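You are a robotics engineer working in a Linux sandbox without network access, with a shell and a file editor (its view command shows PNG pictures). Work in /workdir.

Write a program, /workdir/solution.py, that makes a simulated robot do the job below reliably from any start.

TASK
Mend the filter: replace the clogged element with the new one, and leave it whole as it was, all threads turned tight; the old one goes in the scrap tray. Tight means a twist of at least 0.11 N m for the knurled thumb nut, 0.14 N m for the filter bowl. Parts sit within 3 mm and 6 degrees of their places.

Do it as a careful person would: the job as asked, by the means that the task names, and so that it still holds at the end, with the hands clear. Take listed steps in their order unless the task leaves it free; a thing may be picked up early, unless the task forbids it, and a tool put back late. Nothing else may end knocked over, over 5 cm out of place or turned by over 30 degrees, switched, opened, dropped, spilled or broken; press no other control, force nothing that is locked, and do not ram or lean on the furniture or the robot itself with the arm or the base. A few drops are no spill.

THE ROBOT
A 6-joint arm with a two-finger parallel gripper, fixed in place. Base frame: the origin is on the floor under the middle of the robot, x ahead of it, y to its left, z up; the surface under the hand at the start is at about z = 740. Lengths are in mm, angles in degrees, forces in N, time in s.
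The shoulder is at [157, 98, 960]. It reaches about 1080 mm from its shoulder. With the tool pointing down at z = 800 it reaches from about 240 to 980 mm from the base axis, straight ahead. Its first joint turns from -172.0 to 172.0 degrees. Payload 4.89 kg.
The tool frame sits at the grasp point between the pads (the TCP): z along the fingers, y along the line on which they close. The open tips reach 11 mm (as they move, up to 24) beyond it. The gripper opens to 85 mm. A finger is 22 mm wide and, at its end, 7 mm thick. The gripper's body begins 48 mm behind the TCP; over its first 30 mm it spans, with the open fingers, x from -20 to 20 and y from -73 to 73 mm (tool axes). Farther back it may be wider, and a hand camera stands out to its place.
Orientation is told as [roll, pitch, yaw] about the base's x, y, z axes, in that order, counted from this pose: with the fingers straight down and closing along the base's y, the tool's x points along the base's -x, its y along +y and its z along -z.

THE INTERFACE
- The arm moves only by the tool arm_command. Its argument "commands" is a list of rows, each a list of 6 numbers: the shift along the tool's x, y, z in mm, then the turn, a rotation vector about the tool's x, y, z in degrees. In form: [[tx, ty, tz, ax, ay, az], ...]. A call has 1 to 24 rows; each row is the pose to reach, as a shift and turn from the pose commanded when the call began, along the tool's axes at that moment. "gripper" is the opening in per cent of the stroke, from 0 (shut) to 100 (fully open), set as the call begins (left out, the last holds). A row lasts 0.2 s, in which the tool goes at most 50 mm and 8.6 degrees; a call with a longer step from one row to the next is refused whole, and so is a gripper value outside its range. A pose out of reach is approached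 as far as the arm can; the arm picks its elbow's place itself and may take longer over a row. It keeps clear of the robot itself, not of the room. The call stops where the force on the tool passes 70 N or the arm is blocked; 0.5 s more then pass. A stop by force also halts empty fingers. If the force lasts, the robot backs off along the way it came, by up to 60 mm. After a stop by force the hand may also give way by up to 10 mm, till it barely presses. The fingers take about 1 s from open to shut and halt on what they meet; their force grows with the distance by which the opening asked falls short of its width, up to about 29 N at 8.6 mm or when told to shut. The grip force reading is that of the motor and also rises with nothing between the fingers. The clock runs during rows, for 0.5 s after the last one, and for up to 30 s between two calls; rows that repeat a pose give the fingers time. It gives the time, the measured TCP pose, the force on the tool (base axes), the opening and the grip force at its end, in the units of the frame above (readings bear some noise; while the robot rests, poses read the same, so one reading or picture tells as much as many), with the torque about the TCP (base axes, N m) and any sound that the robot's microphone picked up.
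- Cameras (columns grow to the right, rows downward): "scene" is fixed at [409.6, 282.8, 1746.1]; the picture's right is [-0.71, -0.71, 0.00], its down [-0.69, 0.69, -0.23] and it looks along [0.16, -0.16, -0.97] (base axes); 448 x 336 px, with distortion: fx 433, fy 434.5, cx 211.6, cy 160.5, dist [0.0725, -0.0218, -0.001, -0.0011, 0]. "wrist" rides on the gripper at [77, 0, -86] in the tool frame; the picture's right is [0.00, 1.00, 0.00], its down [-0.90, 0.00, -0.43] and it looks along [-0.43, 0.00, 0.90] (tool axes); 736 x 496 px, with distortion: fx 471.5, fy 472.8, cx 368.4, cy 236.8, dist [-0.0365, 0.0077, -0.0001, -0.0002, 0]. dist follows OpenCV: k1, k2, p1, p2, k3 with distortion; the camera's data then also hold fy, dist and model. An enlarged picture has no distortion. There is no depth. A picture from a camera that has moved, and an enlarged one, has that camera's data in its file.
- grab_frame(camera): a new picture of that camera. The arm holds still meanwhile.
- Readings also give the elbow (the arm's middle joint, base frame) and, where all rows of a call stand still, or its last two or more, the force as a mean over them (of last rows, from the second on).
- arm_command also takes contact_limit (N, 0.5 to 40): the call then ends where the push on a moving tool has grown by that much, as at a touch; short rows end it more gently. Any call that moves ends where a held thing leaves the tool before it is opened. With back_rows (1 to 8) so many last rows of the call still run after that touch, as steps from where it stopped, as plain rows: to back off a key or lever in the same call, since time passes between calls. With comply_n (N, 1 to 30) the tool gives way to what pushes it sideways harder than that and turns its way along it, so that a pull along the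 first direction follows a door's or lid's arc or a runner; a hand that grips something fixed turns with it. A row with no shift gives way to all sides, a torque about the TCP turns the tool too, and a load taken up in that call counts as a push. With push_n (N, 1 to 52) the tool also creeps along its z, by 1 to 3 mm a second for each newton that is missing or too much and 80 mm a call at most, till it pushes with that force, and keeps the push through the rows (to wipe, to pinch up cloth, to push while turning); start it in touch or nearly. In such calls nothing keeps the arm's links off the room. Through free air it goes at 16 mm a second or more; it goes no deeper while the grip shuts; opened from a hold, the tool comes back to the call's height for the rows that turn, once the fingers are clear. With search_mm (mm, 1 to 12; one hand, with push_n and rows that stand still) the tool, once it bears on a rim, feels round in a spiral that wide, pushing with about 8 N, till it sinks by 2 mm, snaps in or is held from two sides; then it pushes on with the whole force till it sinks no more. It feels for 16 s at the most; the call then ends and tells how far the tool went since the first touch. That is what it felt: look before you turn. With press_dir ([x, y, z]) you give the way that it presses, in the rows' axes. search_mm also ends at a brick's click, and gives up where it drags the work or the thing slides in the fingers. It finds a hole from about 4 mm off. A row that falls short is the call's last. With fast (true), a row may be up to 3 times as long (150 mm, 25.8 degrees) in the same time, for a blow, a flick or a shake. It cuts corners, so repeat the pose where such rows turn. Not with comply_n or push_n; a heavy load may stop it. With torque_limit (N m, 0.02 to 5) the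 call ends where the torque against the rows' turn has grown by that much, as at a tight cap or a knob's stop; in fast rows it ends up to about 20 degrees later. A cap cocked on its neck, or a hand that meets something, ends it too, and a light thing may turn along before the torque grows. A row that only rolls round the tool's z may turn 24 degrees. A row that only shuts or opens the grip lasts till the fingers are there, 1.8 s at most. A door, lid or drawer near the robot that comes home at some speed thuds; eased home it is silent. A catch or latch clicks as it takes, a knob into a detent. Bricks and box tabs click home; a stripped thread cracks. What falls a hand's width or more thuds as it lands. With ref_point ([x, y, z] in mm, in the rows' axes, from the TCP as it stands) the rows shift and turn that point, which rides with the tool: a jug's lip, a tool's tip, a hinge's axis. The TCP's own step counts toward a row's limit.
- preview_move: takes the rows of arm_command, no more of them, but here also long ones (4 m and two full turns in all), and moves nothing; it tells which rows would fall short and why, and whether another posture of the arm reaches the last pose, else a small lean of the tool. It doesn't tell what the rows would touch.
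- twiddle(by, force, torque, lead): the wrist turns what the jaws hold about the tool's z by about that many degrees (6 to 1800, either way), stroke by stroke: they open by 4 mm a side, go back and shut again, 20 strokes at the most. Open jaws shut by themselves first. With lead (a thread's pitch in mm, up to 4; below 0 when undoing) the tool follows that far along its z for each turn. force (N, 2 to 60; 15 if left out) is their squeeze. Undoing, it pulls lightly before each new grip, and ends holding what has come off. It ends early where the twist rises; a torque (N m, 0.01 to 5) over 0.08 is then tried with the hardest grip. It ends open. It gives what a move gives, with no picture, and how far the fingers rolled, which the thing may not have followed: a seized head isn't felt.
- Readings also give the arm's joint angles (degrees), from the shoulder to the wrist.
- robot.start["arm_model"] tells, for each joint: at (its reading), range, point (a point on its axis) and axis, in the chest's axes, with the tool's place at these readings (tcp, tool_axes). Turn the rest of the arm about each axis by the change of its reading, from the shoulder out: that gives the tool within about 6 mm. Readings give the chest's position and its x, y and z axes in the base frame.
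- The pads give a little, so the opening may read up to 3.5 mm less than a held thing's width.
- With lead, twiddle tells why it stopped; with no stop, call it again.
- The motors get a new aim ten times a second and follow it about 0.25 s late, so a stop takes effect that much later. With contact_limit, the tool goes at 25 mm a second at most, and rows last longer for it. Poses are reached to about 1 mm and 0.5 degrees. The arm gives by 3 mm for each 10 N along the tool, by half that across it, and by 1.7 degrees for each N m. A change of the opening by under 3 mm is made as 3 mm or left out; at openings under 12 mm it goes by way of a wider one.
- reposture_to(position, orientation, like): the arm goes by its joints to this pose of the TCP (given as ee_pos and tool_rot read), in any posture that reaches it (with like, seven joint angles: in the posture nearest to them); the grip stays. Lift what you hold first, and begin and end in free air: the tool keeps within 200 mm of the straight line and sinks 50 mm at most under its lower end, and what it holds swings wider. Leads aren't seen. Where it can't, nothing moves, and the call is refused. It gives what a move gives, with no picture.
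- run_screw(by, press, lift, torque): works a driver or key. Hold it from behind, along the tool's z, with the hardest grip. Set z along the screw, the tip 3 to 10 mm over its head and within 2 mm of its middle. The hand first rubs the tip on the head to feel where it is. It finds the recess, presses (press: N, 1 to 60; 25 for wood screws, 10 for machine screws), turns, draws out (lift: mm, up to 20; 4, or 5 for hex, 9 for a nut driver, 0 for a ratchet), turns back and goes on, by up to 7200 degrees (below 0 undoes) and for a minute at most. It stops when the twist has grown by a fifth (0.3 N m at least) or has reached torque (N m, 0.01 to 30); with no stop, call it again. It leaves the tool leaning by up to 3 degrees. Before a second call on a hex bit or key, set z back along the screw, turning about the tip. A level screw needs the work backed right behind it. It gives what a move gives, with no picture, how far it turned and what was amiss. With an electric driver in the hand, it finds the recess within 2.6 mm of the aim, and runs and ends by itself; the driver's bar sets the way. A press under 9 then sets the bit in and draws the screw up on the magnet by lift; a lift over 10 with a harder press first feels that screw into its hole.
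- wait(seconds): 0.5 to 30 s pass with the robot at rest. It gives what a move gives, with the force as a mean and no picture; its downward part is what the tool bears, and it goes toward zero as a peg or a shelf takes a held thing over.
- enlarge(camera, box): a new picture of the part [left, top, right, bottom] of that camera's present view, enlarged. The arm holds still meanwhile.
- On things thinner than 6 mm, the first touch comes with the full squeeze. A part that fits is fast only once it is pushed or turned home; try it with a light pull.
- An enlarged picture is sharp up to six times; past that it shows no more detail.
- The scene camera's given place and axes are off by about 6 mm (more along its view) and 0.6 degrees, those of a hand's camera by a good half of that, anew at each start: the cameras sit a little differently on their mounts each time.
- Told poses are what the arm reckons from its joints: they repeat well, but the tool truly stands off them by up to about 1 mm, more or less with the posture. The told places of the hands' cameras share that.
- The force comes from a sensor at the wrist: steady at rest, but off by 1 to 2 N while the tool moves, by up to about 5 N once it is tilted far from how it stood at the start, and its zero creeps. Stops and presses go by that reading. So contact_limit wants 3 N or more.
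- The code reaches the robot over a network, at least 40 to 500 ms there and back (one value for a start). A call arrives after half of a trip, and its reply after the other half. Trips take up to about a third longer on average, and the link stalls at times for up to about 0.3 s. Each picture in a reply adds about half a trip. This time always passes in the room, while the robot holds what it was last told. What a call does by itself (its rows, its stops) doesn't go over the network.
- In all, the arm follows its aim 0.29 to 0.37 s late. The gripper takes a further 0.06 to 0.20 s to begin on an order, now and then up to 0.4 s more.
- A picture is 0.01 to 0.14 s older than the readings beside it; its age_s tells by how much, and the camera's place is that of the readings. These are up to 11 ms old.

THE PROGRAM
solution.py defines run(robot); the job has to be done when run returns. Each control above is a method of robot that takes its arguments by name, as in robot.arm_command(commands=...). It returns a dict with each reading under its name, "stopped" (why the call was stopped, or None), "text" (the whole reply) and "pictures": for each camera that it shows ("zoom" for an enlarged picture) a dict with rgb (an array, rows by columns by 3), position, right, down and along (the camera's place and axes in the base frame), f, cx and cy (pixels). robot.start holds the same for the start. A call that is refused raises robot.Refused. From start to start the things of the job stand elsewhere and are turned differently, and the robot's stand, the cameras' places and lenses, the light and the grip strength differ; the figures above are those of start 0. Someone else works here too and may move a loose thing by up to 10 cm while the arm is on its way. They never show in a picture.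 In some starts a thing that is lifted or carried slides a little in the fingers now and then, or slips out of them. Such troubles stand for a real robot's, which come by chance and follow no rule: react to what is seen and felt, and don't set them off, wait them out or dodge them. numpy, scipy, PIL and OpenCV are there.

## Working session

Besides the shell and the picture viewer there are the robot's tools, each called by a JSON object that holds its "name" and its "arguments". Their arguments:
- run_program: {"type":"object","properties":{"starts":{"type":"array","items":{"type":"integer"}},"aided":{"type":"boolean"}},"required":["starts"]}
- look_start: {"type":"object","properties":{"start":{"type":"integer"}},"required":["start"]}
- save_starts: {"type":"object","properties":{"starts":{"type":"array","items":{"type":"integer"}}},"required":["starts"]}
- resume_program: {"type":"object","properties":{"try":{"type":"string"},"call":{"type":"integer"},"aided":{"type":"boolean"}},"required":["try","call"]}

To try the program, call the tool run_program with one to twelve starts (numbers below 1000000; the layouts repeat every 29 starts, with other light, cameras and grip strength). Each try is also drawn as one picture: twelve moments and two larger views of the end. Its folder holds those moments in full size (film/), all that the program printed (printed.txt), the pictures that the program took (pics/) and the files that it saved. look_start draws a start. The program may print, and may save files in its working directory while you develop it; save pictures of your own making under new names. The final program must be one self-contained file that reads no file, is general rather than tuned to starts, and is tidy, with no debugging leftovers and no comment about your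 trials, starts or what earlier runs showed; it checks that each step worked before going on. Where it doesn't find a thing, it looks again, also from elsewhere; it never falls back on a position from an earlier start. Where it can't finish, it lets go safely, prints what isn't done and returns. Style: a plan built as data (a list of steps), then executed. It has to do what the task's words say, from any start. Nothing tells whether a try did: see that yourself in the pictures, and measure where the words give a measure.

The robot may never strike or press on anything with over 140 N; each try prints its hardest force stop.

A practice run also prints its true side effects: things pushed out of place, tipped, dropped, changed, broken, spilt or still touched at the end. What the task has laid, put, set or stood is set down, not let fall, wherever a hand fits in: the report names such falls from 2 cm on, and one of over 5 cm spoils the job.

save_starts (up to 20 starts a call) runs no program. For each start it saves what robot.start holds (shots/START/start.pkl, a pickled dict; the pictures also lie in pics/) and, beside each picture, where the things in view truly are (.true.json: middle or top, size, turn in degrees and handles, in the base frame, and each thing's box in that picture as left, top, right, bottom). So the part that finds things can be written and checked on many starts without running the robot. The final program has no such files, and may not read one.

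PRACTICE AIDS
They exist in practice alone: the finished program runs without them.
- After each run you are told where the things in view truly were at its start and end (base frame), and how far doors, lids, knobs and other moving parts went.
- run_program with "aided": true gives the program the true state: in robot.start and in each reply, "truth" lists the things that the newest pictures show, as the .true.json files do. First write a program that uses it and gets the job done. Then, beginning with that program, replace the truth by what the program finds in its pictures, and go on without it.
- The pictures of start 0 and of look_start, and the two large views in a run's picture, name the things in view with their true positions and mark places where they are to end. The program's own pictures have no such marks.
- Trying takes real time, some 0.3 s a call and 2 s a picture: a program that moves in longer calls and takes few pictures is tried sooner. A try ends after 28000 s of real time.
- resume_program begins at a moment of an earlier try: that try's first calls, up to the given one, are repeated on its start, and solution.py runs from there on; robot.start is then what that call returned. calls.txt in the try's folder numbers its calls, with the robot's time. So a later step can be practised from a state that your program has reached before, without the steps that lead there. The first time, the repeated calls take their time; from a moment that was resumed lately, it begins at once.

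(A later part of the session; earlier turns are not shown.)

```bash
cd /workdir; cat mk.sh lg.sh; wc -l dev/p*.py dev/spy.py; cat dev/p0_head.py dev/p1_arm.py
```

```text
#!/bin/bash
# usage: mk.sh [extra files]   builds solution.py
cd /workdir/dev; cat p0_head.py p1_arm.py p2_shapes.py p3_vision.py p4_bench.py p5_job.py p6_plan.py "$@" > ../solution.py; python -m py_compile ../solution.py && wc -l ../solution.py
#!/bin/bash
# lg.sh RUN FROM TO [grep -v pattern]: log between call numbers
awk -v a=$2 -v b=$3 '{ if ($1 ~ /^[0-9]+$/) n=$1; if (n>=a && n<=b) print }' /workdir/runs/$1/log.txt | sed 's/^ *//' | cut -c1-140 | grep -v "${4:-zzzz}"
   96 dev/p0_head.py
  164 dev/p1_arm.py
  178 dev/p2_shapes.py
  185 dev/p3_vision.py
  129 dev/p4_bench.py
  462 dev/p5_job.py
   46 dev/p6_plan.py
   96 dev/spy.py
 1356 total
"""Replace the clogged element of a bowl filter.

The filter comes apart from the top (guard, bowl, thumb nut, baffle, element) onto its
service board, and goes together again the other way round. Things are found by colour in
the hand camera's pictures and measured by laying the edges of simple solids over them.
PLAN, at the end, lists the steps. Lengths are in mm, angles in degrees.
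"""
import itertools
from dataclasses import dataclass, field, replace

import cv2
import numpy as np
from scipy.spatial import ConvexHull
from scipy.spatial.transform import Rotation

TABLE = 740.0
UP = np.array([0.0, 0.0, 1.0])
TOOL_DOWN = np.diag([-1.0, 1.0, -1.0])


class Trouble(Exception):
    """A step did not work out."""


class Slipped(Trouble):
    """The part in the hand is no longer there."""


# ---------------------------------------------------------------- geometry

def turn(axes, degrees):
    return Rotation.from_euler(axes, degrees, degrees=True).as_matrix()


def spin(vector):
    return Rotation.from_rotvec(vector).as_matrix()


def tool_axes(yaw, pitch=0.0):
    """Tool axes for a heading and a lean; a lean below zero lowers the hand camera."""
    return turn("yz", [pitch, yaw]) @ TOOL_DOWN


def at_height(point, z):
    return np.array([point[0], point[1], z], float)


def flat_distance(a, b):
    return float(np.hypot(a[0] - b[0], a[1] - b[1]))


def heading(vector):
    return float(np.degrees(np.arctan2(vector[1], vector[0])))


def wrap(angle):
    return (angle + 180.0) % 360.0 - 180.0


def unit(vector):
    return vector / np.maximum(np.linalg.norm(vector, axis=-1, keepdims=True), 1e-9)


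def grid(*ranges):
    return np.array(list(itertools.product(*ranges)), float)


def steps_within(reach, step):
    return step * np.arange(-(reach // step), reach // step + 1)


@dataclass
class Pose:
    origin: np.ndarray
    axes: np.ndarray = field(default_factory=lambda: np.eye(3))

    def __call__(self, points):
        return self.origin + np.asarray(points, float) @ self.axes.T

    def __matmul__(self, other):
        return Pose(self(other.origin), self.axes @ other.axes)

    def local(self, points):
        return (np.asarray(points, float) - self.origin) @ self.axes

    @property
    def inverse(self):
        return Pose(-self.origin @ self.axes, self.axes.T)

    @property
    def axis(self):
        return self.axes[:, 2]

    @property
    def tilt(self):
        return float(np.degrees(np.arccos(np.clip(self.axes[2, 2], -1, 1))))


# ---------------------------------------------------------------- the arm

STROKE = 85.0
GIVE = np.array([0.15, 0.15, 0.3])          # mm per newton, tool axes
MAX_ROWS = 24
WRIST_END = 160.0                           # how far the last joint is rolled either way
WRIST_BACK = 242.0                          # from the TCP back to the wrist's middle
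SWING_CENTRE = np.array([60.0, 0.0, 960.0])
WRIST_REACH = 905.0


def tip_reach(opening):
    """How far the fingertips stand beyond the TCP."""
    return float(np.interp(opening, [0, 22, 28, 36, 46, 56, 70, 85],
                           [23.8, 24.1, 23.7, 23.0, 21.7, 19.8, 16.3, 11.0]))


def finger_boxes(opening):
    """The fingers and their links as boxes in the tool frame: the ranges of x, y and z."""
    tip, half = tip_reach(opening), opening / 2
    return [((-x, x), (side * inner, side * outer), (back, front))
            for side in (-1, 1)
            for x, inner, outer, back, front in ((11, half, half + 8, tip - 19, tip),
                                                 (11, half, half + 15, tip - 38, tip - 19),
                                                 (18, half, half + 27, tip - 52, tip - 38),
                                                 (20, half + 4, min(half + 42, 73), -48, tip - 52))]


def hand_points(opening):
    """Points that fill the fingers, the gripper's body, its camera and the wrist, in the tool frame."""
    half = min(opening / 2 + 42, 73)
    boxes = finger_boxes(opening) + [((-20, 20), (-half, half), (-78, -48)), ((-38, 38), (-38, 38), (-150, -78)),
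                                     ((55, 98), (-30, 30), (-110, -72)), ((-50, 50), (-50, 50), (-290, -150))]
    return np.vstack([grid(*(np.linspace(a, b, 2 + int(abs(b - a) / 14)) for a, b in box)) for box in boxes])


def spare_reach(hand):
    return WRIST_REACH - float(np.linalg.norm(hand([0, 0, -WRIST_BACK]) - SWING_CENTRE))


@dataclass
class Aim:
    """A pose of the tool, as the moves take it."""
    point: np.ndarray
    yaw: float = 0.0
    pitch: float = 0.0

    @property
    def hand(self):
        return Pose(self.point, tool_axes(self.yaw, self.pitch))

    def at(self, z):
        return replace(self, point=at_height(self.point, z))

    def raised(self, rise):
        return self.at(self.point[2] + rise)

    def within_reach(self):
        """The same pose, drawn toward the robot if it has to be."""
        inward = unit(at_height(SWING_CENTRE - self.point, 0))
        return replace(self, point=self.point + 1.15 * max(0.0, -spare_reach(self.hand)) * inward)


class Arm:
    """Absolute moves on top of arm_command, which takes steps from the commanded pose."""

    def __init__(self, robot):
        self.robot = robot
        self.reading = robot.start
        self.held_width = None
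        self.tare()
        self.commanded = self.hand

    @property
    def hand(self):
        return Pose(np.array(self.reading["ee_pos"], float), turn("xyz", self.reading["tool_rot"]) @ TOOL_DOWN)

    @property
    def opening(self):
        return self.reading["gripper_width"]

    @property
    def raw_force(self):
        return np.array(self.reading.get("mean force", self.reading["contact_force"]), float)

    @property
    def force(self):
        return self.raw_force - self.zero

    @property
    def twist(self):
        return self.reading["torque"][2]

    @property
    def wrist(self):
        return self.reading["joint angles"][-1]

    @property
    def aim(self):
        """The commanded pose; its heading counts on past half a turn, as the wrist joint does."""
        rough = self.reading["joint angles"][0] - self.wrist
        yaw = rough + wrap(heading(self.commanded.axes[:, 1]) - 90.0 - rough)
        along = turn("z", -yaw) @ self.commanded.axis
        return Aim(self.commanded.origin, yaw, float(np.degrees(np.arctan2(-along[0], -along[2]))))

    def yaw_for_wrist(self, point, wrist):
        """About which heading the tool has at `point` when the wrist joint stands at this angle."""
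        swing = wrap(heading(point - SWING_CENTRE) - heading(self.hand.origin - SWING_CENTRE))
        return self.reading["joint angles"][0] + swing - wrist

    def tare(self):
        self.zero = self.raw_force

    def send(self, rows, opening=None, **options):
        """Run rows and keep track of the commanded pose. True if something stopped them."""
        if opening is not None:
            options["gripper"] = float(np.clip(100.0 * opening / STROKE, 0, 100))
            self.held_width = None if opening else self.held_width
        rows = np.array(rows, float)
        self.reading = self.robot.arm_command(commands=rows.tolist(), **options)
        stopped, hand = self.reading["stopped"], self.hand
        asked = self.commanded @ Pose(rows[-1, :3], spin(np.radians(rows[-1, 3:])))
        load = self.force @ hand.axes
        loaded = np.linalg.norm(load) > 1.5 and hand.axis[2] < -0.99
        felt = hand(-GIVE * load * loaded)
        trust = 1.0 if stopped or "push_n" in options or np.linalg.norm(felt - asked.origin) > 3 else 0.5
        lag = Rotation.from_matrix(asked.axes.T @ hand.axes).as_rotvec()
        self.commanded = Pose(asked.origin + trust * (felt - asked.origin), asked.axes @ spin(trust * lag))
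        if self.held_width and (self.opening < self.held_width - 6.0 or "left the tool" in (stopped or "")):
            self.held_width = None
            raise Slipped("it slipped out of the fingers")
        return bool(stopped)

    def move(self, goal, step=45.0, rest=0, **options):
        """Go straight to a pose, in rows of at most `step` mm. True if something stopped it."""
        while True:
            start = self.aim
            shift, swing, lean = goal.point - start.point, goal.yaw - start.yaw, goal.pitch - start.pitch
            count = int(np.ceil(max(np.linalg.norm(shift) / step, np.hypot(swing, lean) / 7.8, 1)))
            rows = []
            for share in np.arange(1, min(count, MAX_ROWS - rest) + 1) / count:
                aim = Aim(start.point + share * shift, start.yaw + share * swing, start.pitch + share * lean)
                row = self.commanded.inverse @ aim.hand
                rows.append([*row.origin, *Rotation.from_matrix(row.axes).as_rotvec(degrees=True)])
            last = len(rows) == count
            stopped = self.send(rows + rows[-1:] * rest * last, **options)
            if stopped or last:
                return stopped

    def grip(self, opening):
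        self.send([[0] * 6], opening=opening)

    def roll(self, degrees, lead=0.0, step=23.0, about=(0.0, 0.0), **options):
        """Turn about a line along the tool (above zero: anticlockwise from above), as on a thread."""
        about = at_height(about, 0)
        count = int(np.ceil(max(abs(degrees) / step, 1)))
        for done in range(0, count, MAX_ROWS - 1):
            angles = degrees / count * np.arange(1, min(count - done, MAX_ROWS - 1) + 1)
            rows = [[*(about - turn("z", -angle) @ about - lead * angle / 360 * UP), 0, 0, -angle] for angle in angles]
            if self.send([[0] * 6] * ("opening" in options and not done) + rows, **options):
                return True
        return False
```

```bash
cd /workdir; cat dev/p2_shapes.py dev/p3_vision.py
```

```text
# ---------------------------------------------------------------- the things

def circle(radius, z, centre=(0.0, 0.0)):
    angle = np.linspace(0, 2 * np.pi, int(20 + 1.6 * radius), endpoint=False)
    cos, sin = np.cos(angle), np.sin(angle)
    return (np.stack([centre[0] + radius * cos, centre[1] + radius * sin, 0 * angle + z], 1),
            np.stack([-sin, cos, 0 * angle], 1))


def line(a, b, spacing):
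    a, b = np.array(a, float), np.array(b, float)
    count = max(3, int(np.linalg.norm(b - a) / spacing))
    return a + np.outer((np.arange(count) + 0.5) / count, b - a), np.tile(unit(b - a), (count, 1))


@dataclass
class Tube:
    """A cylinder on the z axis; each end may have a round hole, the upper rim a bevel."""
    radius: float
    low: float
    high: float
    holes: tuple = (0.0, 0.0)
    bevel: float = 0.0
    clear: bool = False

    def edges(self, eye):
        shoulder = self.high - self.bevel
        curves = [circle(self.radius, self.low), circle(self.radius, shoulder)]
        if self.bevel:
            curves.append(circle(self.radius - self.bevel, self.high))
        away = np.hypot(eye[0], eye[1])
        for hole, z, side in zip(self.holes, (self.low, self.high), (-1, 1)):
            if hole and side * (eye[2] - z) > 0.15 * away:
                curves.append(circle(hole, z))
        if away > 1.2 * self.radius:
            for side in (-1, 1):
                angle = np.arctan2(eye[1], eye[0]) + side * np.arccos(self.radius / away)
                x, y = self.radius * np.cos(angle), self.radius * np.sin(angle)
                curves.append(line((x, y, self.low), (x, y, shoulder), 3.0))
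        return curves

    def distance(self, points):
        """Roughly how far points lie outside; below zero inside."""
        beside, above = np.hypot(points[..., 0], points[..., 1]) - self.radius, points[..., 2] - self.high
        return np.maximum.reduce([beside, above, self.low - points[..., 2], (beside + above + self.bevel) / 2])


@dataclass
class Block:
    """A box about the z axis, with rounded corners and round marks (x, y, radius) on top."""
    length: float
    width: float
    low: float
    high: float
    corner: float = 3.0
    marks: tuple = ()
    clear: bool = False

    def edges(self, eye):
        x, y, c = self.length / 2, self.width / 2, self.corner
        curves = [circle(radius, self.high, centre) for *centre, radius in self.marks]
        for z, side in itertools.product((self.low, self.high), (-1, 1)):
            curves += [line((c - x, side * y, z), (x - c, side * y, z), 3.0),
                       line((side * x, c - y, z), (side * x, y - c, z), 3.0)]
        return curves

    def distance(self, points):
        beside = np.abs(points[..., :2]) - [self.length / 2, self.width / 2]
        return np.maximum(beside.max(-1), np.maximum(self.low - points[..., 2], points[..., 2] - self.high))


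SIGHT_STEPS = np.array([1.0, 2.5, 5, 9, 14, 20, 28, 38, 50, 64, 80, 100, 125])


def visible_edges(shape, eye, screens=()):
    """Points and tangents of a shape's edges that can be seen from `eye`, all in its own frame."""
    curves = [curve for solid in shape for curve in solid.edges(eye)]
    points, tangents = (np.vstack(column) for column in zip(*curves))
    sight = points[:, None] + SIGHT_STEPS[:, None] * unit(eye - points)[:, None]
    seen = np.ones(len(points), bool)
    for solid in (*shape, *screens):
        if not solid.clear:
            seen &= solid.distance(sight).min(1) > -0.1
    return points[seen], tangents[seen]


@dataclass(eq=False)
class Thing:
    """Something to be found. It is spotted by a patch of `colour`, `size` across, at `mark`.

    A colour is red and blue against green, and lightness, all as logarithms of their ratio
    to the table's; `tolerance` is how much each may differ.
    """
    name: str
    shape: tuple
    colour: tuple
    tolerance: tuple
    mark: tuple
    size: float

    def attitudes(self):
        """The ways in which it may rest, each with the height of its origin."""
        return [(turn("z", yaw), 0.0) for yaw in range(-180, 180, 6)]


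@dataclass(eq=False)
class Part(Thing):
    """A round part of the filter, with its origin in the middle of its foot."""
    seat: float = 0.0           # height of its foot over the table when it is fitted
    hold: float = 0.0           # height of the TCP over its foot when it is held
    pocket: tuple = ()          # its place on the board
    two_ended: bool = True      # either end may be the foot
    lead: float = 0.0           # its thread's pitch
    catch: float = 0.0          # how far above the seat its thread or snap begins to bear
    tight: float = 0.0          # the least twist that counts as tight, N m

    @property
    def radius(self):
        return max(solid.radius for solid in self.shape)

    @property
    def height(self):
        return max(solid.high for solid in self.shape)

    @property
    def wall(self):
        """The height up to which it has its full width."""
        return max(solid.high - solid.bevel for solid in self.shape if solid.radius == self.radius)

    @property
    def gape(self):
        """The opening with which the fingers go round it."""
        return 2 * self.radius + 14

    def attitudes(self):
        headings = range(-90, 90 if self.two_ended else 270, 15)
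        return [(np.eye(3), 0.0)] + [(turn("yz", [90, yaw]), self.radius) for yaw in headings]


POCKETS = {"guard": (-70, 40, 29.5), "bowl": (0, 40, 26), "baffle": (-70, -40, 19.5), "nut": (-5, -40, 12.5),
           "front": (65, -40, 15.5), "rear": (65, 40, 15.5)}
POCKET_DEPTH = 2.0
BLUE = dict(colour=(-0.72, 0.57, -0.7), tolerance=(0.25, 0.16, 0.5))
ROD = Tube(3, 46, 112)
PORTS = Block(106, 18, 19, 37)
ELEMENT = dict(shape=(Tube(14, 0, 37.8, (8.8, 8.8)),), mark=(0, 0, 19), size=28, seat=56, hold=38)

SCREWS = tuple((x, y, 5.2) for x in (-54.3, 54.3) for y in (-39.3, 39.3))
HEAD = Thing("filter head", (Block(127.5, 97.4, 11, 12, 3, SCREWS), Block(60.5, 60.5, 12, 46, 4)),
             mark=(48, 0, 28), size=9, **BLUE)
BOARD = Thing("service board", (Block(220, 160, 0, 14, 9, tuple(POCKETS.values())),),
              (-0.43, 0.12, -0.48), (0.08, 0.05, 0.3), (0, 0, 14), 170)
TRAY = Thing("scrap tray", (Block(110, 110, 0, 25, 7),), (0.55, -0.48, -0.25), (0.12, 0.18, 0.35), (0, 0, 12), 110)
GUARD = Part("bowl guard", (Tube(28, 0, 84.2, (25, 6.8), 3),), (-0.04, 0.05, -0.65), (0.05, 0.05, 0.3), (0, 0, 42), 56,
             seat=46, hold=64, pocket=POCKETS["guard"], two_ended=False, catch=1.5)
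BOWL = Part("filter bowl", (Tube(4.4, 78.8, 92.7, bevel=0.9), Tube(24.8, 0, 7.4, clear=True),
                            Tube(24.8, 7.4, 62.6, clear=True), Tube(23.2, 76.7, 76.8, clear=True)),
            (-0.1, 0.08, -2.0), (0.25, 0.25, 0.5), (0, 0, 85), 10,
            seat=46, hold=66, pocket=POCKETS["bowl"], two_ended=False, lead=1.5, catch=3.9, tight=0.14)
NUT = Part("thumb nut", (Tube(10.7, 1.2, 13, (3.8, 3.8)),), (0.17, -0.48, -0.7), (0.08, 0.15, 0.7), (0, 0, 8), 22,
           seat=105, hold=27, pocket=POCKETS["rear"], lead=1.0, catch=6.2, tight=0.11)
BAFFLE = Part("baffle", (Tube(17.9, 1.4, 11, (3.4, 3.4)),), mark=(0, 0, 8), size=36,
              seat=94, hold=26, pocket=POCKETS["baffle"], **BLUE)
OLD = Part("clogged element", colour=(0.22, -0.26, -1.0), tolerance=(0.1, 0.1, 0.5), **ELEMENT)
NEW = Part("new element", colour=(0.025, -0.05, 0.2), tolerance=(0.03, 0.028, 0.3),
           pocket=POCKETS["front"], **ELEMENT)


def rims(shape):
    return np.vstack([points for solid in shape for points, _ in solid.edges(np.zeros(3))])


def stacked(parts):
    """The solids of parts that are fitted, in the head's frame."""
    return tuple(replace(solid, low=solid.low + part.seat, high=solid.high + part.seat)
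                 for part in parts for solid in part.shape)


# ---------------------------------------------------------------- seeing

MOUNT_SPREAD = np.array([3.0, 3.0, 3.0, 0.006, 0.006, 0.006])


def camera_pose(picture):
    return Pose(np.array(picture["position"], float),
                np.array([picture["right"], picture["down"], picture["along"]], float).T)


class View:
    """A picture with its camera; `mount` corrects how the camera sits (3 shifts, 3 turns)."""

    def __init__(self, picture, mount, hand, opening):
        self.told = camera_pose(picture)
        self.hand = hand
        self.set_mount(mount)
        self.focus = np.array([picture["f"], picture.get("fy", picture["f"])])
        self.centre = np.array([picture["cx"], picture["cy"]])
        self.lens = np.array(picture.get("dist", np.zeros(5)), float)
        self.rgb = cv2.GaussianBlur(picture["rgb"].astype(np.float32), (0, 0), 0.9)
        self.tone = np.sqrt(self.rgb + 8.0)
        dx, dy = (cv2.Sobel(self.tone, cv2.CV_32F, *order, scale=0.125) for order in ((1, 0), (0, 1)))
        self.tensor = np.dstack([(dx * dx).sum(2), (dx * dy).sum(2), (dy * dy).sum(2)])
        self.noise = max(float(np.median(self.tensor[..., 0] + self.tensor[..., 2])), 1e-3)
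        self.free = np.ones(self.rgb.shape[:2], np.uint8)
        for box in finger_boxes(opening):
            self.hide(hand(grid(*box)))

    def set_mount(self, mount):
        self.camera = Pose(self.told(mount[:3]), self.told.axes @ spin(mount[3:]))

    def hide(self, corners):
        hull = cv2.convexHull(self.pixels(corners).round().astype(np.int32))
        cv2.fillConvexPoly(self.free, hull, 0)
        cv2.polylines(self.free, [hull], True, 0, 9)

    def pixels(self, points):
        local = self.camera.local(points)
        flat = np.clip(local[..., :2] / np.maximum(local[..., 2:], 1.0), -1.5, 1.5)
        x, y = flat[..., 0], flat[..., 1]
        k1, k2, p1, p2, k3 = self.lens
        r = x * x + y * y
        scale = 1 + r * (k1 + r * (k2 + r * k3))
        bent = np.stack([x * scale + 2 * p1 * x * y + p2 * (r + 2 * x * x),
                         y * scale + p1 * (r + 2 * y * y) + 2 * p2 * x * y], -1)
        return bent * self.focus + self.centre

    def along_sight(self, point, z):
        """Where the line of sight through a point meets the height z."""
        ray = point - self.camera.origin
        return self.camera.origin + ray * (z - self.camera.origin[2]) / ray[2]

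    def scale_at(self, point):
        """Pixels per mm."""
        return self.focus[0] / max(self.camera.local(point)[2], 1.0)

    @staticmethod
    def sample(image, pixels):
        places = pixels.astype(np.float32).reshape(-1, pixels.shape[-2], 2)
        found = cv2.remap(image, places, None, cv2.INTER_LINEAR, borderMode=cv2.BORDER_CONSTANT)
        return found.reshape(pixels.shape[:-1] + image.shape[2:])

    def shows(self, points):
        pixels = self.pixels(points)
        inside = ((pixels > 3) & (pixels < np.array(self.free.shape[::-1]) - 4)).all(-1)
        return inside & (self.sample(self.free, pixels) > 0)

    def outline(self, shape, pose, screens=()):
        """Visible edge points, their pixels and normals there, and the share that is in the picture."""
        points, tangents = visible_edges(shape, pose.local(self.camera.origin), screens)
        points, tangents = pose(points), tangents @ pose.axes.T
        shown = self.shows(points)
        points, tangents = points[shown], tangents[shown]
        pixels = self.pixels(points)
        normals = unit(self.pixels(points + 0.1 * tangents) - pixels)[:, ::-1] * [1, -1]
        return points, pixels, normals, float(shown.mean())

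    def edge_support(self, pixels, normals, tensor):
        """From 0 to 1: how clearly an edge runs through each pixel across its normal."""
        xx, xy, yy = np.moveaxis(self.sample(tensor, pixels), -1, 0)
        nx, ny = normals.T
        across = nx * nx * xx + 2 * nx * ny * xy + ny * ny * yy
        return (across / (xx + yy + 4 * self.noise)).clip(0, 1) ** 2

    def nearest_edges(self, pixels, normals, reach):
        """Offset along each normal to the likeliest edge within reach, and its weight."""
        steps = np.arange(-reach - 1.0, reach + 1.01, 0.5)
        tones = self.sample(self.tone, pixels[:, None] + steps[:, None] * normals[:, None])
        energy = ((tones[:, 2:] - tones[:, :-2]) ** 2).sum(2)
        steps = steps[1:-1]
        peaks = (energy[:, 1:-1] >= energy[:, :-2]) & (energy[:, 1:-1] > energy[:, 2:])
        merit = peaks * energy[:, 1:-1] ** 0.25 * np.exp(-0.7 * (steps[1:-1] / reach) ** 2)
        best = merit.argmax(1) + 1
        before, peak, after = (np.sqrt(energy[np.arange(len(best)), best + k]) for k in (-1, 0, 1))
        nudge = 0.25 * (before - after) / np.minimum(before - 2 * peak + after, -1e-9)
        weight = peaks.any(1) * peak ** 2 / (peak ** 2 + 8 * self.noise)
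        return steps[best] + nudge.clip(-0.5, 0.5), weight

    def match(self, shape, pose, screens=()):
        """From 0 to 1: how well the shape's edges show in the picture."""
        _, pixels, normals, share = self.outline(shape, pose, screens)
        if share < 0.25:
            return 0.0
        return float(self.edge_support(pixels, normals, self.tensor).mean()) * min(1.0, share / 0.5)

    def likeness(self, thing, pixels, table_colour):
        """From 0 to 1: how much these pixels have the thing's colour."""
        ratio = np.log((self.sample(self.rgb, pixels) + 6) / (table_colour + 6))
        colour = np.stack([ratio[..., 0] - ratio[..., 1], ratio[..., 2] - ratio[..., 1], ratio.mean(-1)], -1)
        unlike = (((colour - thing.colour) / thing.tolerance) ** 2).sum(-1)
        return np.exp(-unlike / 2).astype(np.float32) * self.sample(self.free, pixels)

    def plan(self, z, cells=200):
        """A level grid of points over what the picture shows, and its spacing."""
        middle = self.along_sight(self.camera([0, 0, 1]), z)
        spacing = 0.9 * np.linalg.norm(middle - self.camera.origin) / cells
        steps = spacing * np.arange(-cells, cells + 1)
        return middle + np.stack(np.broadcast_arrays(steps[:, None], steps, 0.0), -1), spacing

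    def patches(self, thing, table_colour):
        """Places that have the colour of the thing's mark, the most distinct first."""
        plan, spacing = self.plan(TABLE + 20, 200 if thing.size < 50 else 70)
        likeness = self.likeness(thing, self.pixels(plan), table_colour)
        blur = thing.size / spacing / 3
        peaks = cv2.GaussianBlur(likeness, (0, 0), blur) - cv2.GaussianBlur(likeness, (0, 0), 3 * blur)
        tops = (peaks >= cv2.dilate(peaks, np.ones((2 * int(2 * blur) + 1,) * 2))) & (peaks > 0.03)
        return plan[tops][np.argsort(-peaks[tops])]

    def scan(self, shape, poses, reach, step, screens=()):
        """Shift each pose over a grid (`reach` along its own axes); the three that suit the edges best."""
        shifts = grid(*(steps_within(most, step) for most in reach))
        blur = 0.3 * step * self.scale_at(poses[0].origin)
        tensor = cv2.GaussianBlur(self.tensor * self.free[..., None], (0, 0), blur)
        found = []
        for pose in poses:
            points, _, normals, share = self.outline(shape, pose, screens)
            if share > 0.2:
                some = slice(None, None, len(points) // 130 + 1)
                pixels = self.pixels(points[some] + (shifts @ pose.axes.T)[:, None])
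                scores = self.edge_support(pixels, normals[some], tensor).mean(1)
                found.append((scores.max(), Pose(pose(shifts[scores.argmax()]), pose.axes)))
        return [pose for _, pose in sorted(found, key=lambda item: -item[0])[:3]]


def fit(shape, start, views, spread, reaches=(6, 4, 2.5, 2), screens=(), mount=None):
    """Move a shape till its edges lie on those of the pictures.

    `spread` tells how far it may be from `start`: mm along and degrees about its own axes.
    If `mount` is given, the camera's mounting is fitted too, in place.
    """
    spread = np.r_[spread[:3], np.radians(spread[3:]), MOUNT_SPREAD * (mount is not None)]
    stiffness = np.diag(1 / np.maximum(spread, 1e-6) ** 2)
    pose, own = start, start.axes
    for reach in reaches:
        rows, gaps, weights = [], [], []
        for view in views:
            points, pixels, normals, _ = view.outline(shape, pose, screens)
            if len(points) < 8:
                continue
            gap, weight = view.nearest_edges(pixels, normals, reach)
            pull = np.stack([((view.pixels(points + 0.1 * axis) - pixels) * normals).sum(1) * 10
                             for axis in np.eye(3)], 1)
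            camera = view.camera
            rows.append(np.hstack([pull @ own, np.cross(points - pose.origin, pull) @ own, -pull @ camera.axes,
                                   -np.cross(points - camera.origin, pull) @ camera.axes]))
            gaps.append(gap)
            weights.append(weight)
        if not rows:
            break
        rows, gaps, weights = np.vstack(rows), np.concatenate(gaps), np.concatenate(weights)
        moved = np.r_[start.local(pose.origin), Rotation.from_matrix(own.T @ pose.axes).as_rotvec(),
                      np.zeros(6) if mount is None else mount]
        change = np.zeros(12)
        for tolerance in (reach, reach / 2, reach / 3, reach / 4):
            trusted = rows.T * (0.5 * weights / (1 + ((gaps - rows @ change) / tolerance) ** 2) ** 2)
            change = np.linalg.solve(trusted @ rows + stiffness, trusted @ gaps - stiffness @ moved)
        pose = Pose(pose.origin + own @ change[:3], spin(own @ change[3:6]) @ pose.axes)
        if mount is not None:
            mount += change[6:]
            for view in views:
                view.set_mount(mount)
    return pose
```

```bash
cd /workdir; cat dev/p4_bench.py
```

```text
# ---------------------------------------------------------------- the bench

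SEEN = 0.42         # the least score at which a thing counts as found
SURE = 0.6          # the score above which nothing better is sought
FLAT = 8.0
LEVEL = (6, 6, 0, 0, 0, 6)


def spread_for(thing, pose):
    """How freely a thing that rests like this may be fitted."""
    if not isinstance(thing, Part):
        return LEVEL
    return (6, 6, 0.3, 0.3, 0.3, 0) if pose.tilt < 45 else (0.5, 6, 6, 12, 1, 0)


class Bench:
    """Where the things are, as far as the pictures have shown."""

    def __init__(self):
        self.places = {}
        self.fitted = [OLD, BAFFLE, NUT, BOWL, GUARD]
        self.table_colour = None
        self.leaflet = None

    def take_in(self, views):
        """Learn the table's colour and the ground that the leaflet covers: the one large white area."""
        self.table_colour = np.median(np.vstack([view.rgb[view.free > 0] for view in views]), 0)
        paper = []
        for view in views:
            plan, spacing = view.plan(TABLE)
            white = cv2.blur(view.likeness(NEW, view.pixels(plan), self.table_colour), (3, 3)) > 0.5
            _, labels, stats, _ = cv2.connectedComponentsWithStats(white.astype(np.uint8))
            paper.append(plan[white & (stats[labels, cv2.CC_STAT_AREA] * spacing ** 2 > 3500)][:, :2])
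        paper = np.vstack(paper)
        self.leaflet = ConvexHull(paper).equations if len(paper) else np.array([[0.0, 0.0, 1e3]])

    def off_leaflet(self, points):
        """How far points lie off the leaflet, which leans back from the edge of its ground."""
        beside = (points[:, :2] @ self.leaflet[:, :2].T + self.leaflet[:, 2]).max(1)
        return 0.94 * beside + 0.33 * (points[:, 2] - TABLE)

    def seat_of(self, part):
        return self.places[HEAD] @ Pose(part.seat * UP)

    def floor_under(self, point, radius):
        """The height at which a part of this radius would rest."""
        for thing, height in ((BOARD, 14.0), (TRAY, 4.0), (HEAD, 12.0)):
            if thing in self.places:
                spot, block = self.places[thing].local(point), thing.shape[0]
                if block.distance(at_height(spot, block.high)) <= 0:
                    sunk = thing is BOARD and any(flat_distance(spot, pocket) < pocket[2] - radius + 1.0
                                                  for pocket in POCKETS.values())
                    return TABLE + height - POCKET_DEPTH * sunk
        return TABLE

    def score(self, thing, pose, view):
        """From 0 to 1: how well edges and colour agree with the thing being there."""
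        if thing is HEAD:
            return view.match(thing.shape, pose, stacked(self.fitted))
        rim = view.pixels(pose(rims(thing.shape[:1])))
        rim = cv2.convexHull(rim.astype(np.float32))[:, 0]
        middle = (rim.min(0) + rim.max(0)) / 2
        inside, outside = (view.likeness(thing, middle + scale * (rim - middle), self.table_colour).mean()
                           for scale in (0.8, 1.5))
        return view.match(thing.shape, pose) * float(np.clip((inside - outside) / 0.25, 0, 1))

    def settle(self, thing, guesses, view, reach):
        """The best fit within reach of some guessed poses, and its score."""
        screens = stacked(self.fitted) if thing is HEAD else ()
        found = [(0.0, guesses[0])]
        for standing in (True, False):
            alike = [pose for pose in guesses if (pose.tilt < 45) == standing]
            if alike:
                box = (reach, reach, 0) if standing else (0, reach, reach)
                for start in view.scan(thing.shape, alike, box, reach / 5, screens):
                    pose = fit(thing.shape, start, [view], spread_for(thing, start), screens=screens)
                    found.append((self.score(thing, pose, view), pose))
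        return max(found, key=lambda item: item[0])

    def guesses_at(self, thing, patch, view):
        """The poses in which the thing would show its mark at this patch."""
        floors = {TABLE}
        if isinstance(thing, Part):
            floors = {self.floor_under(patch + offset, np.inf) for offset in grid((-15, 0, 15), (-15, 0, 15), (0,))}
        return [Pose(view.along_sight(patch, floor + rest + (axes @ thing.mark)[2]) - axes @ thing.mark, axes)
                for floor in floors for axes, rest in thing.attitudes()]

    def search(self, thing, view):
        """Look for a thing all over a picture: the score and pose of what is most like it."""
        patches = view.patches(thing, self.table_colour)
        patches = patches[self.off_leaflet(patches) > 12][:2 if thing.size > 100 else 5]
        found = [self.settle(thing, self.guesses_at(thing, patch, view), view, max(10.0, 0.22 * thing.size))
                 for patch in patches]
        return max(found, key=lambda item: item[0], default=(0.0, None))

    def sight(self, thing, view, least=SEEN):
        """Update a thing's place from a picture: where it was last, else anywhere. True if it shows."""
        score, pose = self.settle(thing, [self.places[thing]], view, 5.0) if thing in self.places else (0.0, None)
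        if score < SURE:
            other_score, other_pose = self.search(thing, view)
            if other_score > score + 0.08:
                score, pose = other_score, other_pose
        if score >= least:
            self.places[thing] = pose
        return score >= least

    def loose_parts(self):
        return [thing for thing in self.places if isinstance(thing, Part)]

    def room(self, points, ignored):
        """How near points come to anything. Flat ground counts as farther, since fingers work close to it."""
        gaps = [points[:, 2] - TABLE + FLAT, self.off_leaflet(points)]
        for thing, pose in self.places.items():
            if thing is not ignored:
                shape = thing.shape + (ROD, PORTS, *stacked(self.fitted)) * (thing is HEAD)
                gaps += [solid.distance(pose.local(points)) + FLAT * (solid.high < 15 and thing in (HEAD, BOARD))
                         for solid in shape]
        return float(np.min(gaps))

    def spots(self, part):
        """Where a part might be stood: its own pocket first, then the others, then the table by the tray."""
        board, tray = self.places[BOARD], self.places[TRAY]
        pockets = sorted(POCKETS.values(), key=lambda pocket: (pocket != part.pocket, pocket[2]))
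        spots = [board(at_height(pocket, 0)) for pocket in pockets if abs(pocket[2] - part.radius - 0.25) > 1.0]
        away = unit(tray.origin - self.places[HEAD].origin) * [0, 1, 0]
        spots += [tray.origin + distance * unit(away) for distance in (140, 230)]
        return [at_height(spot, self.floor_under(spot, part.radius)) for spot in spots]
```

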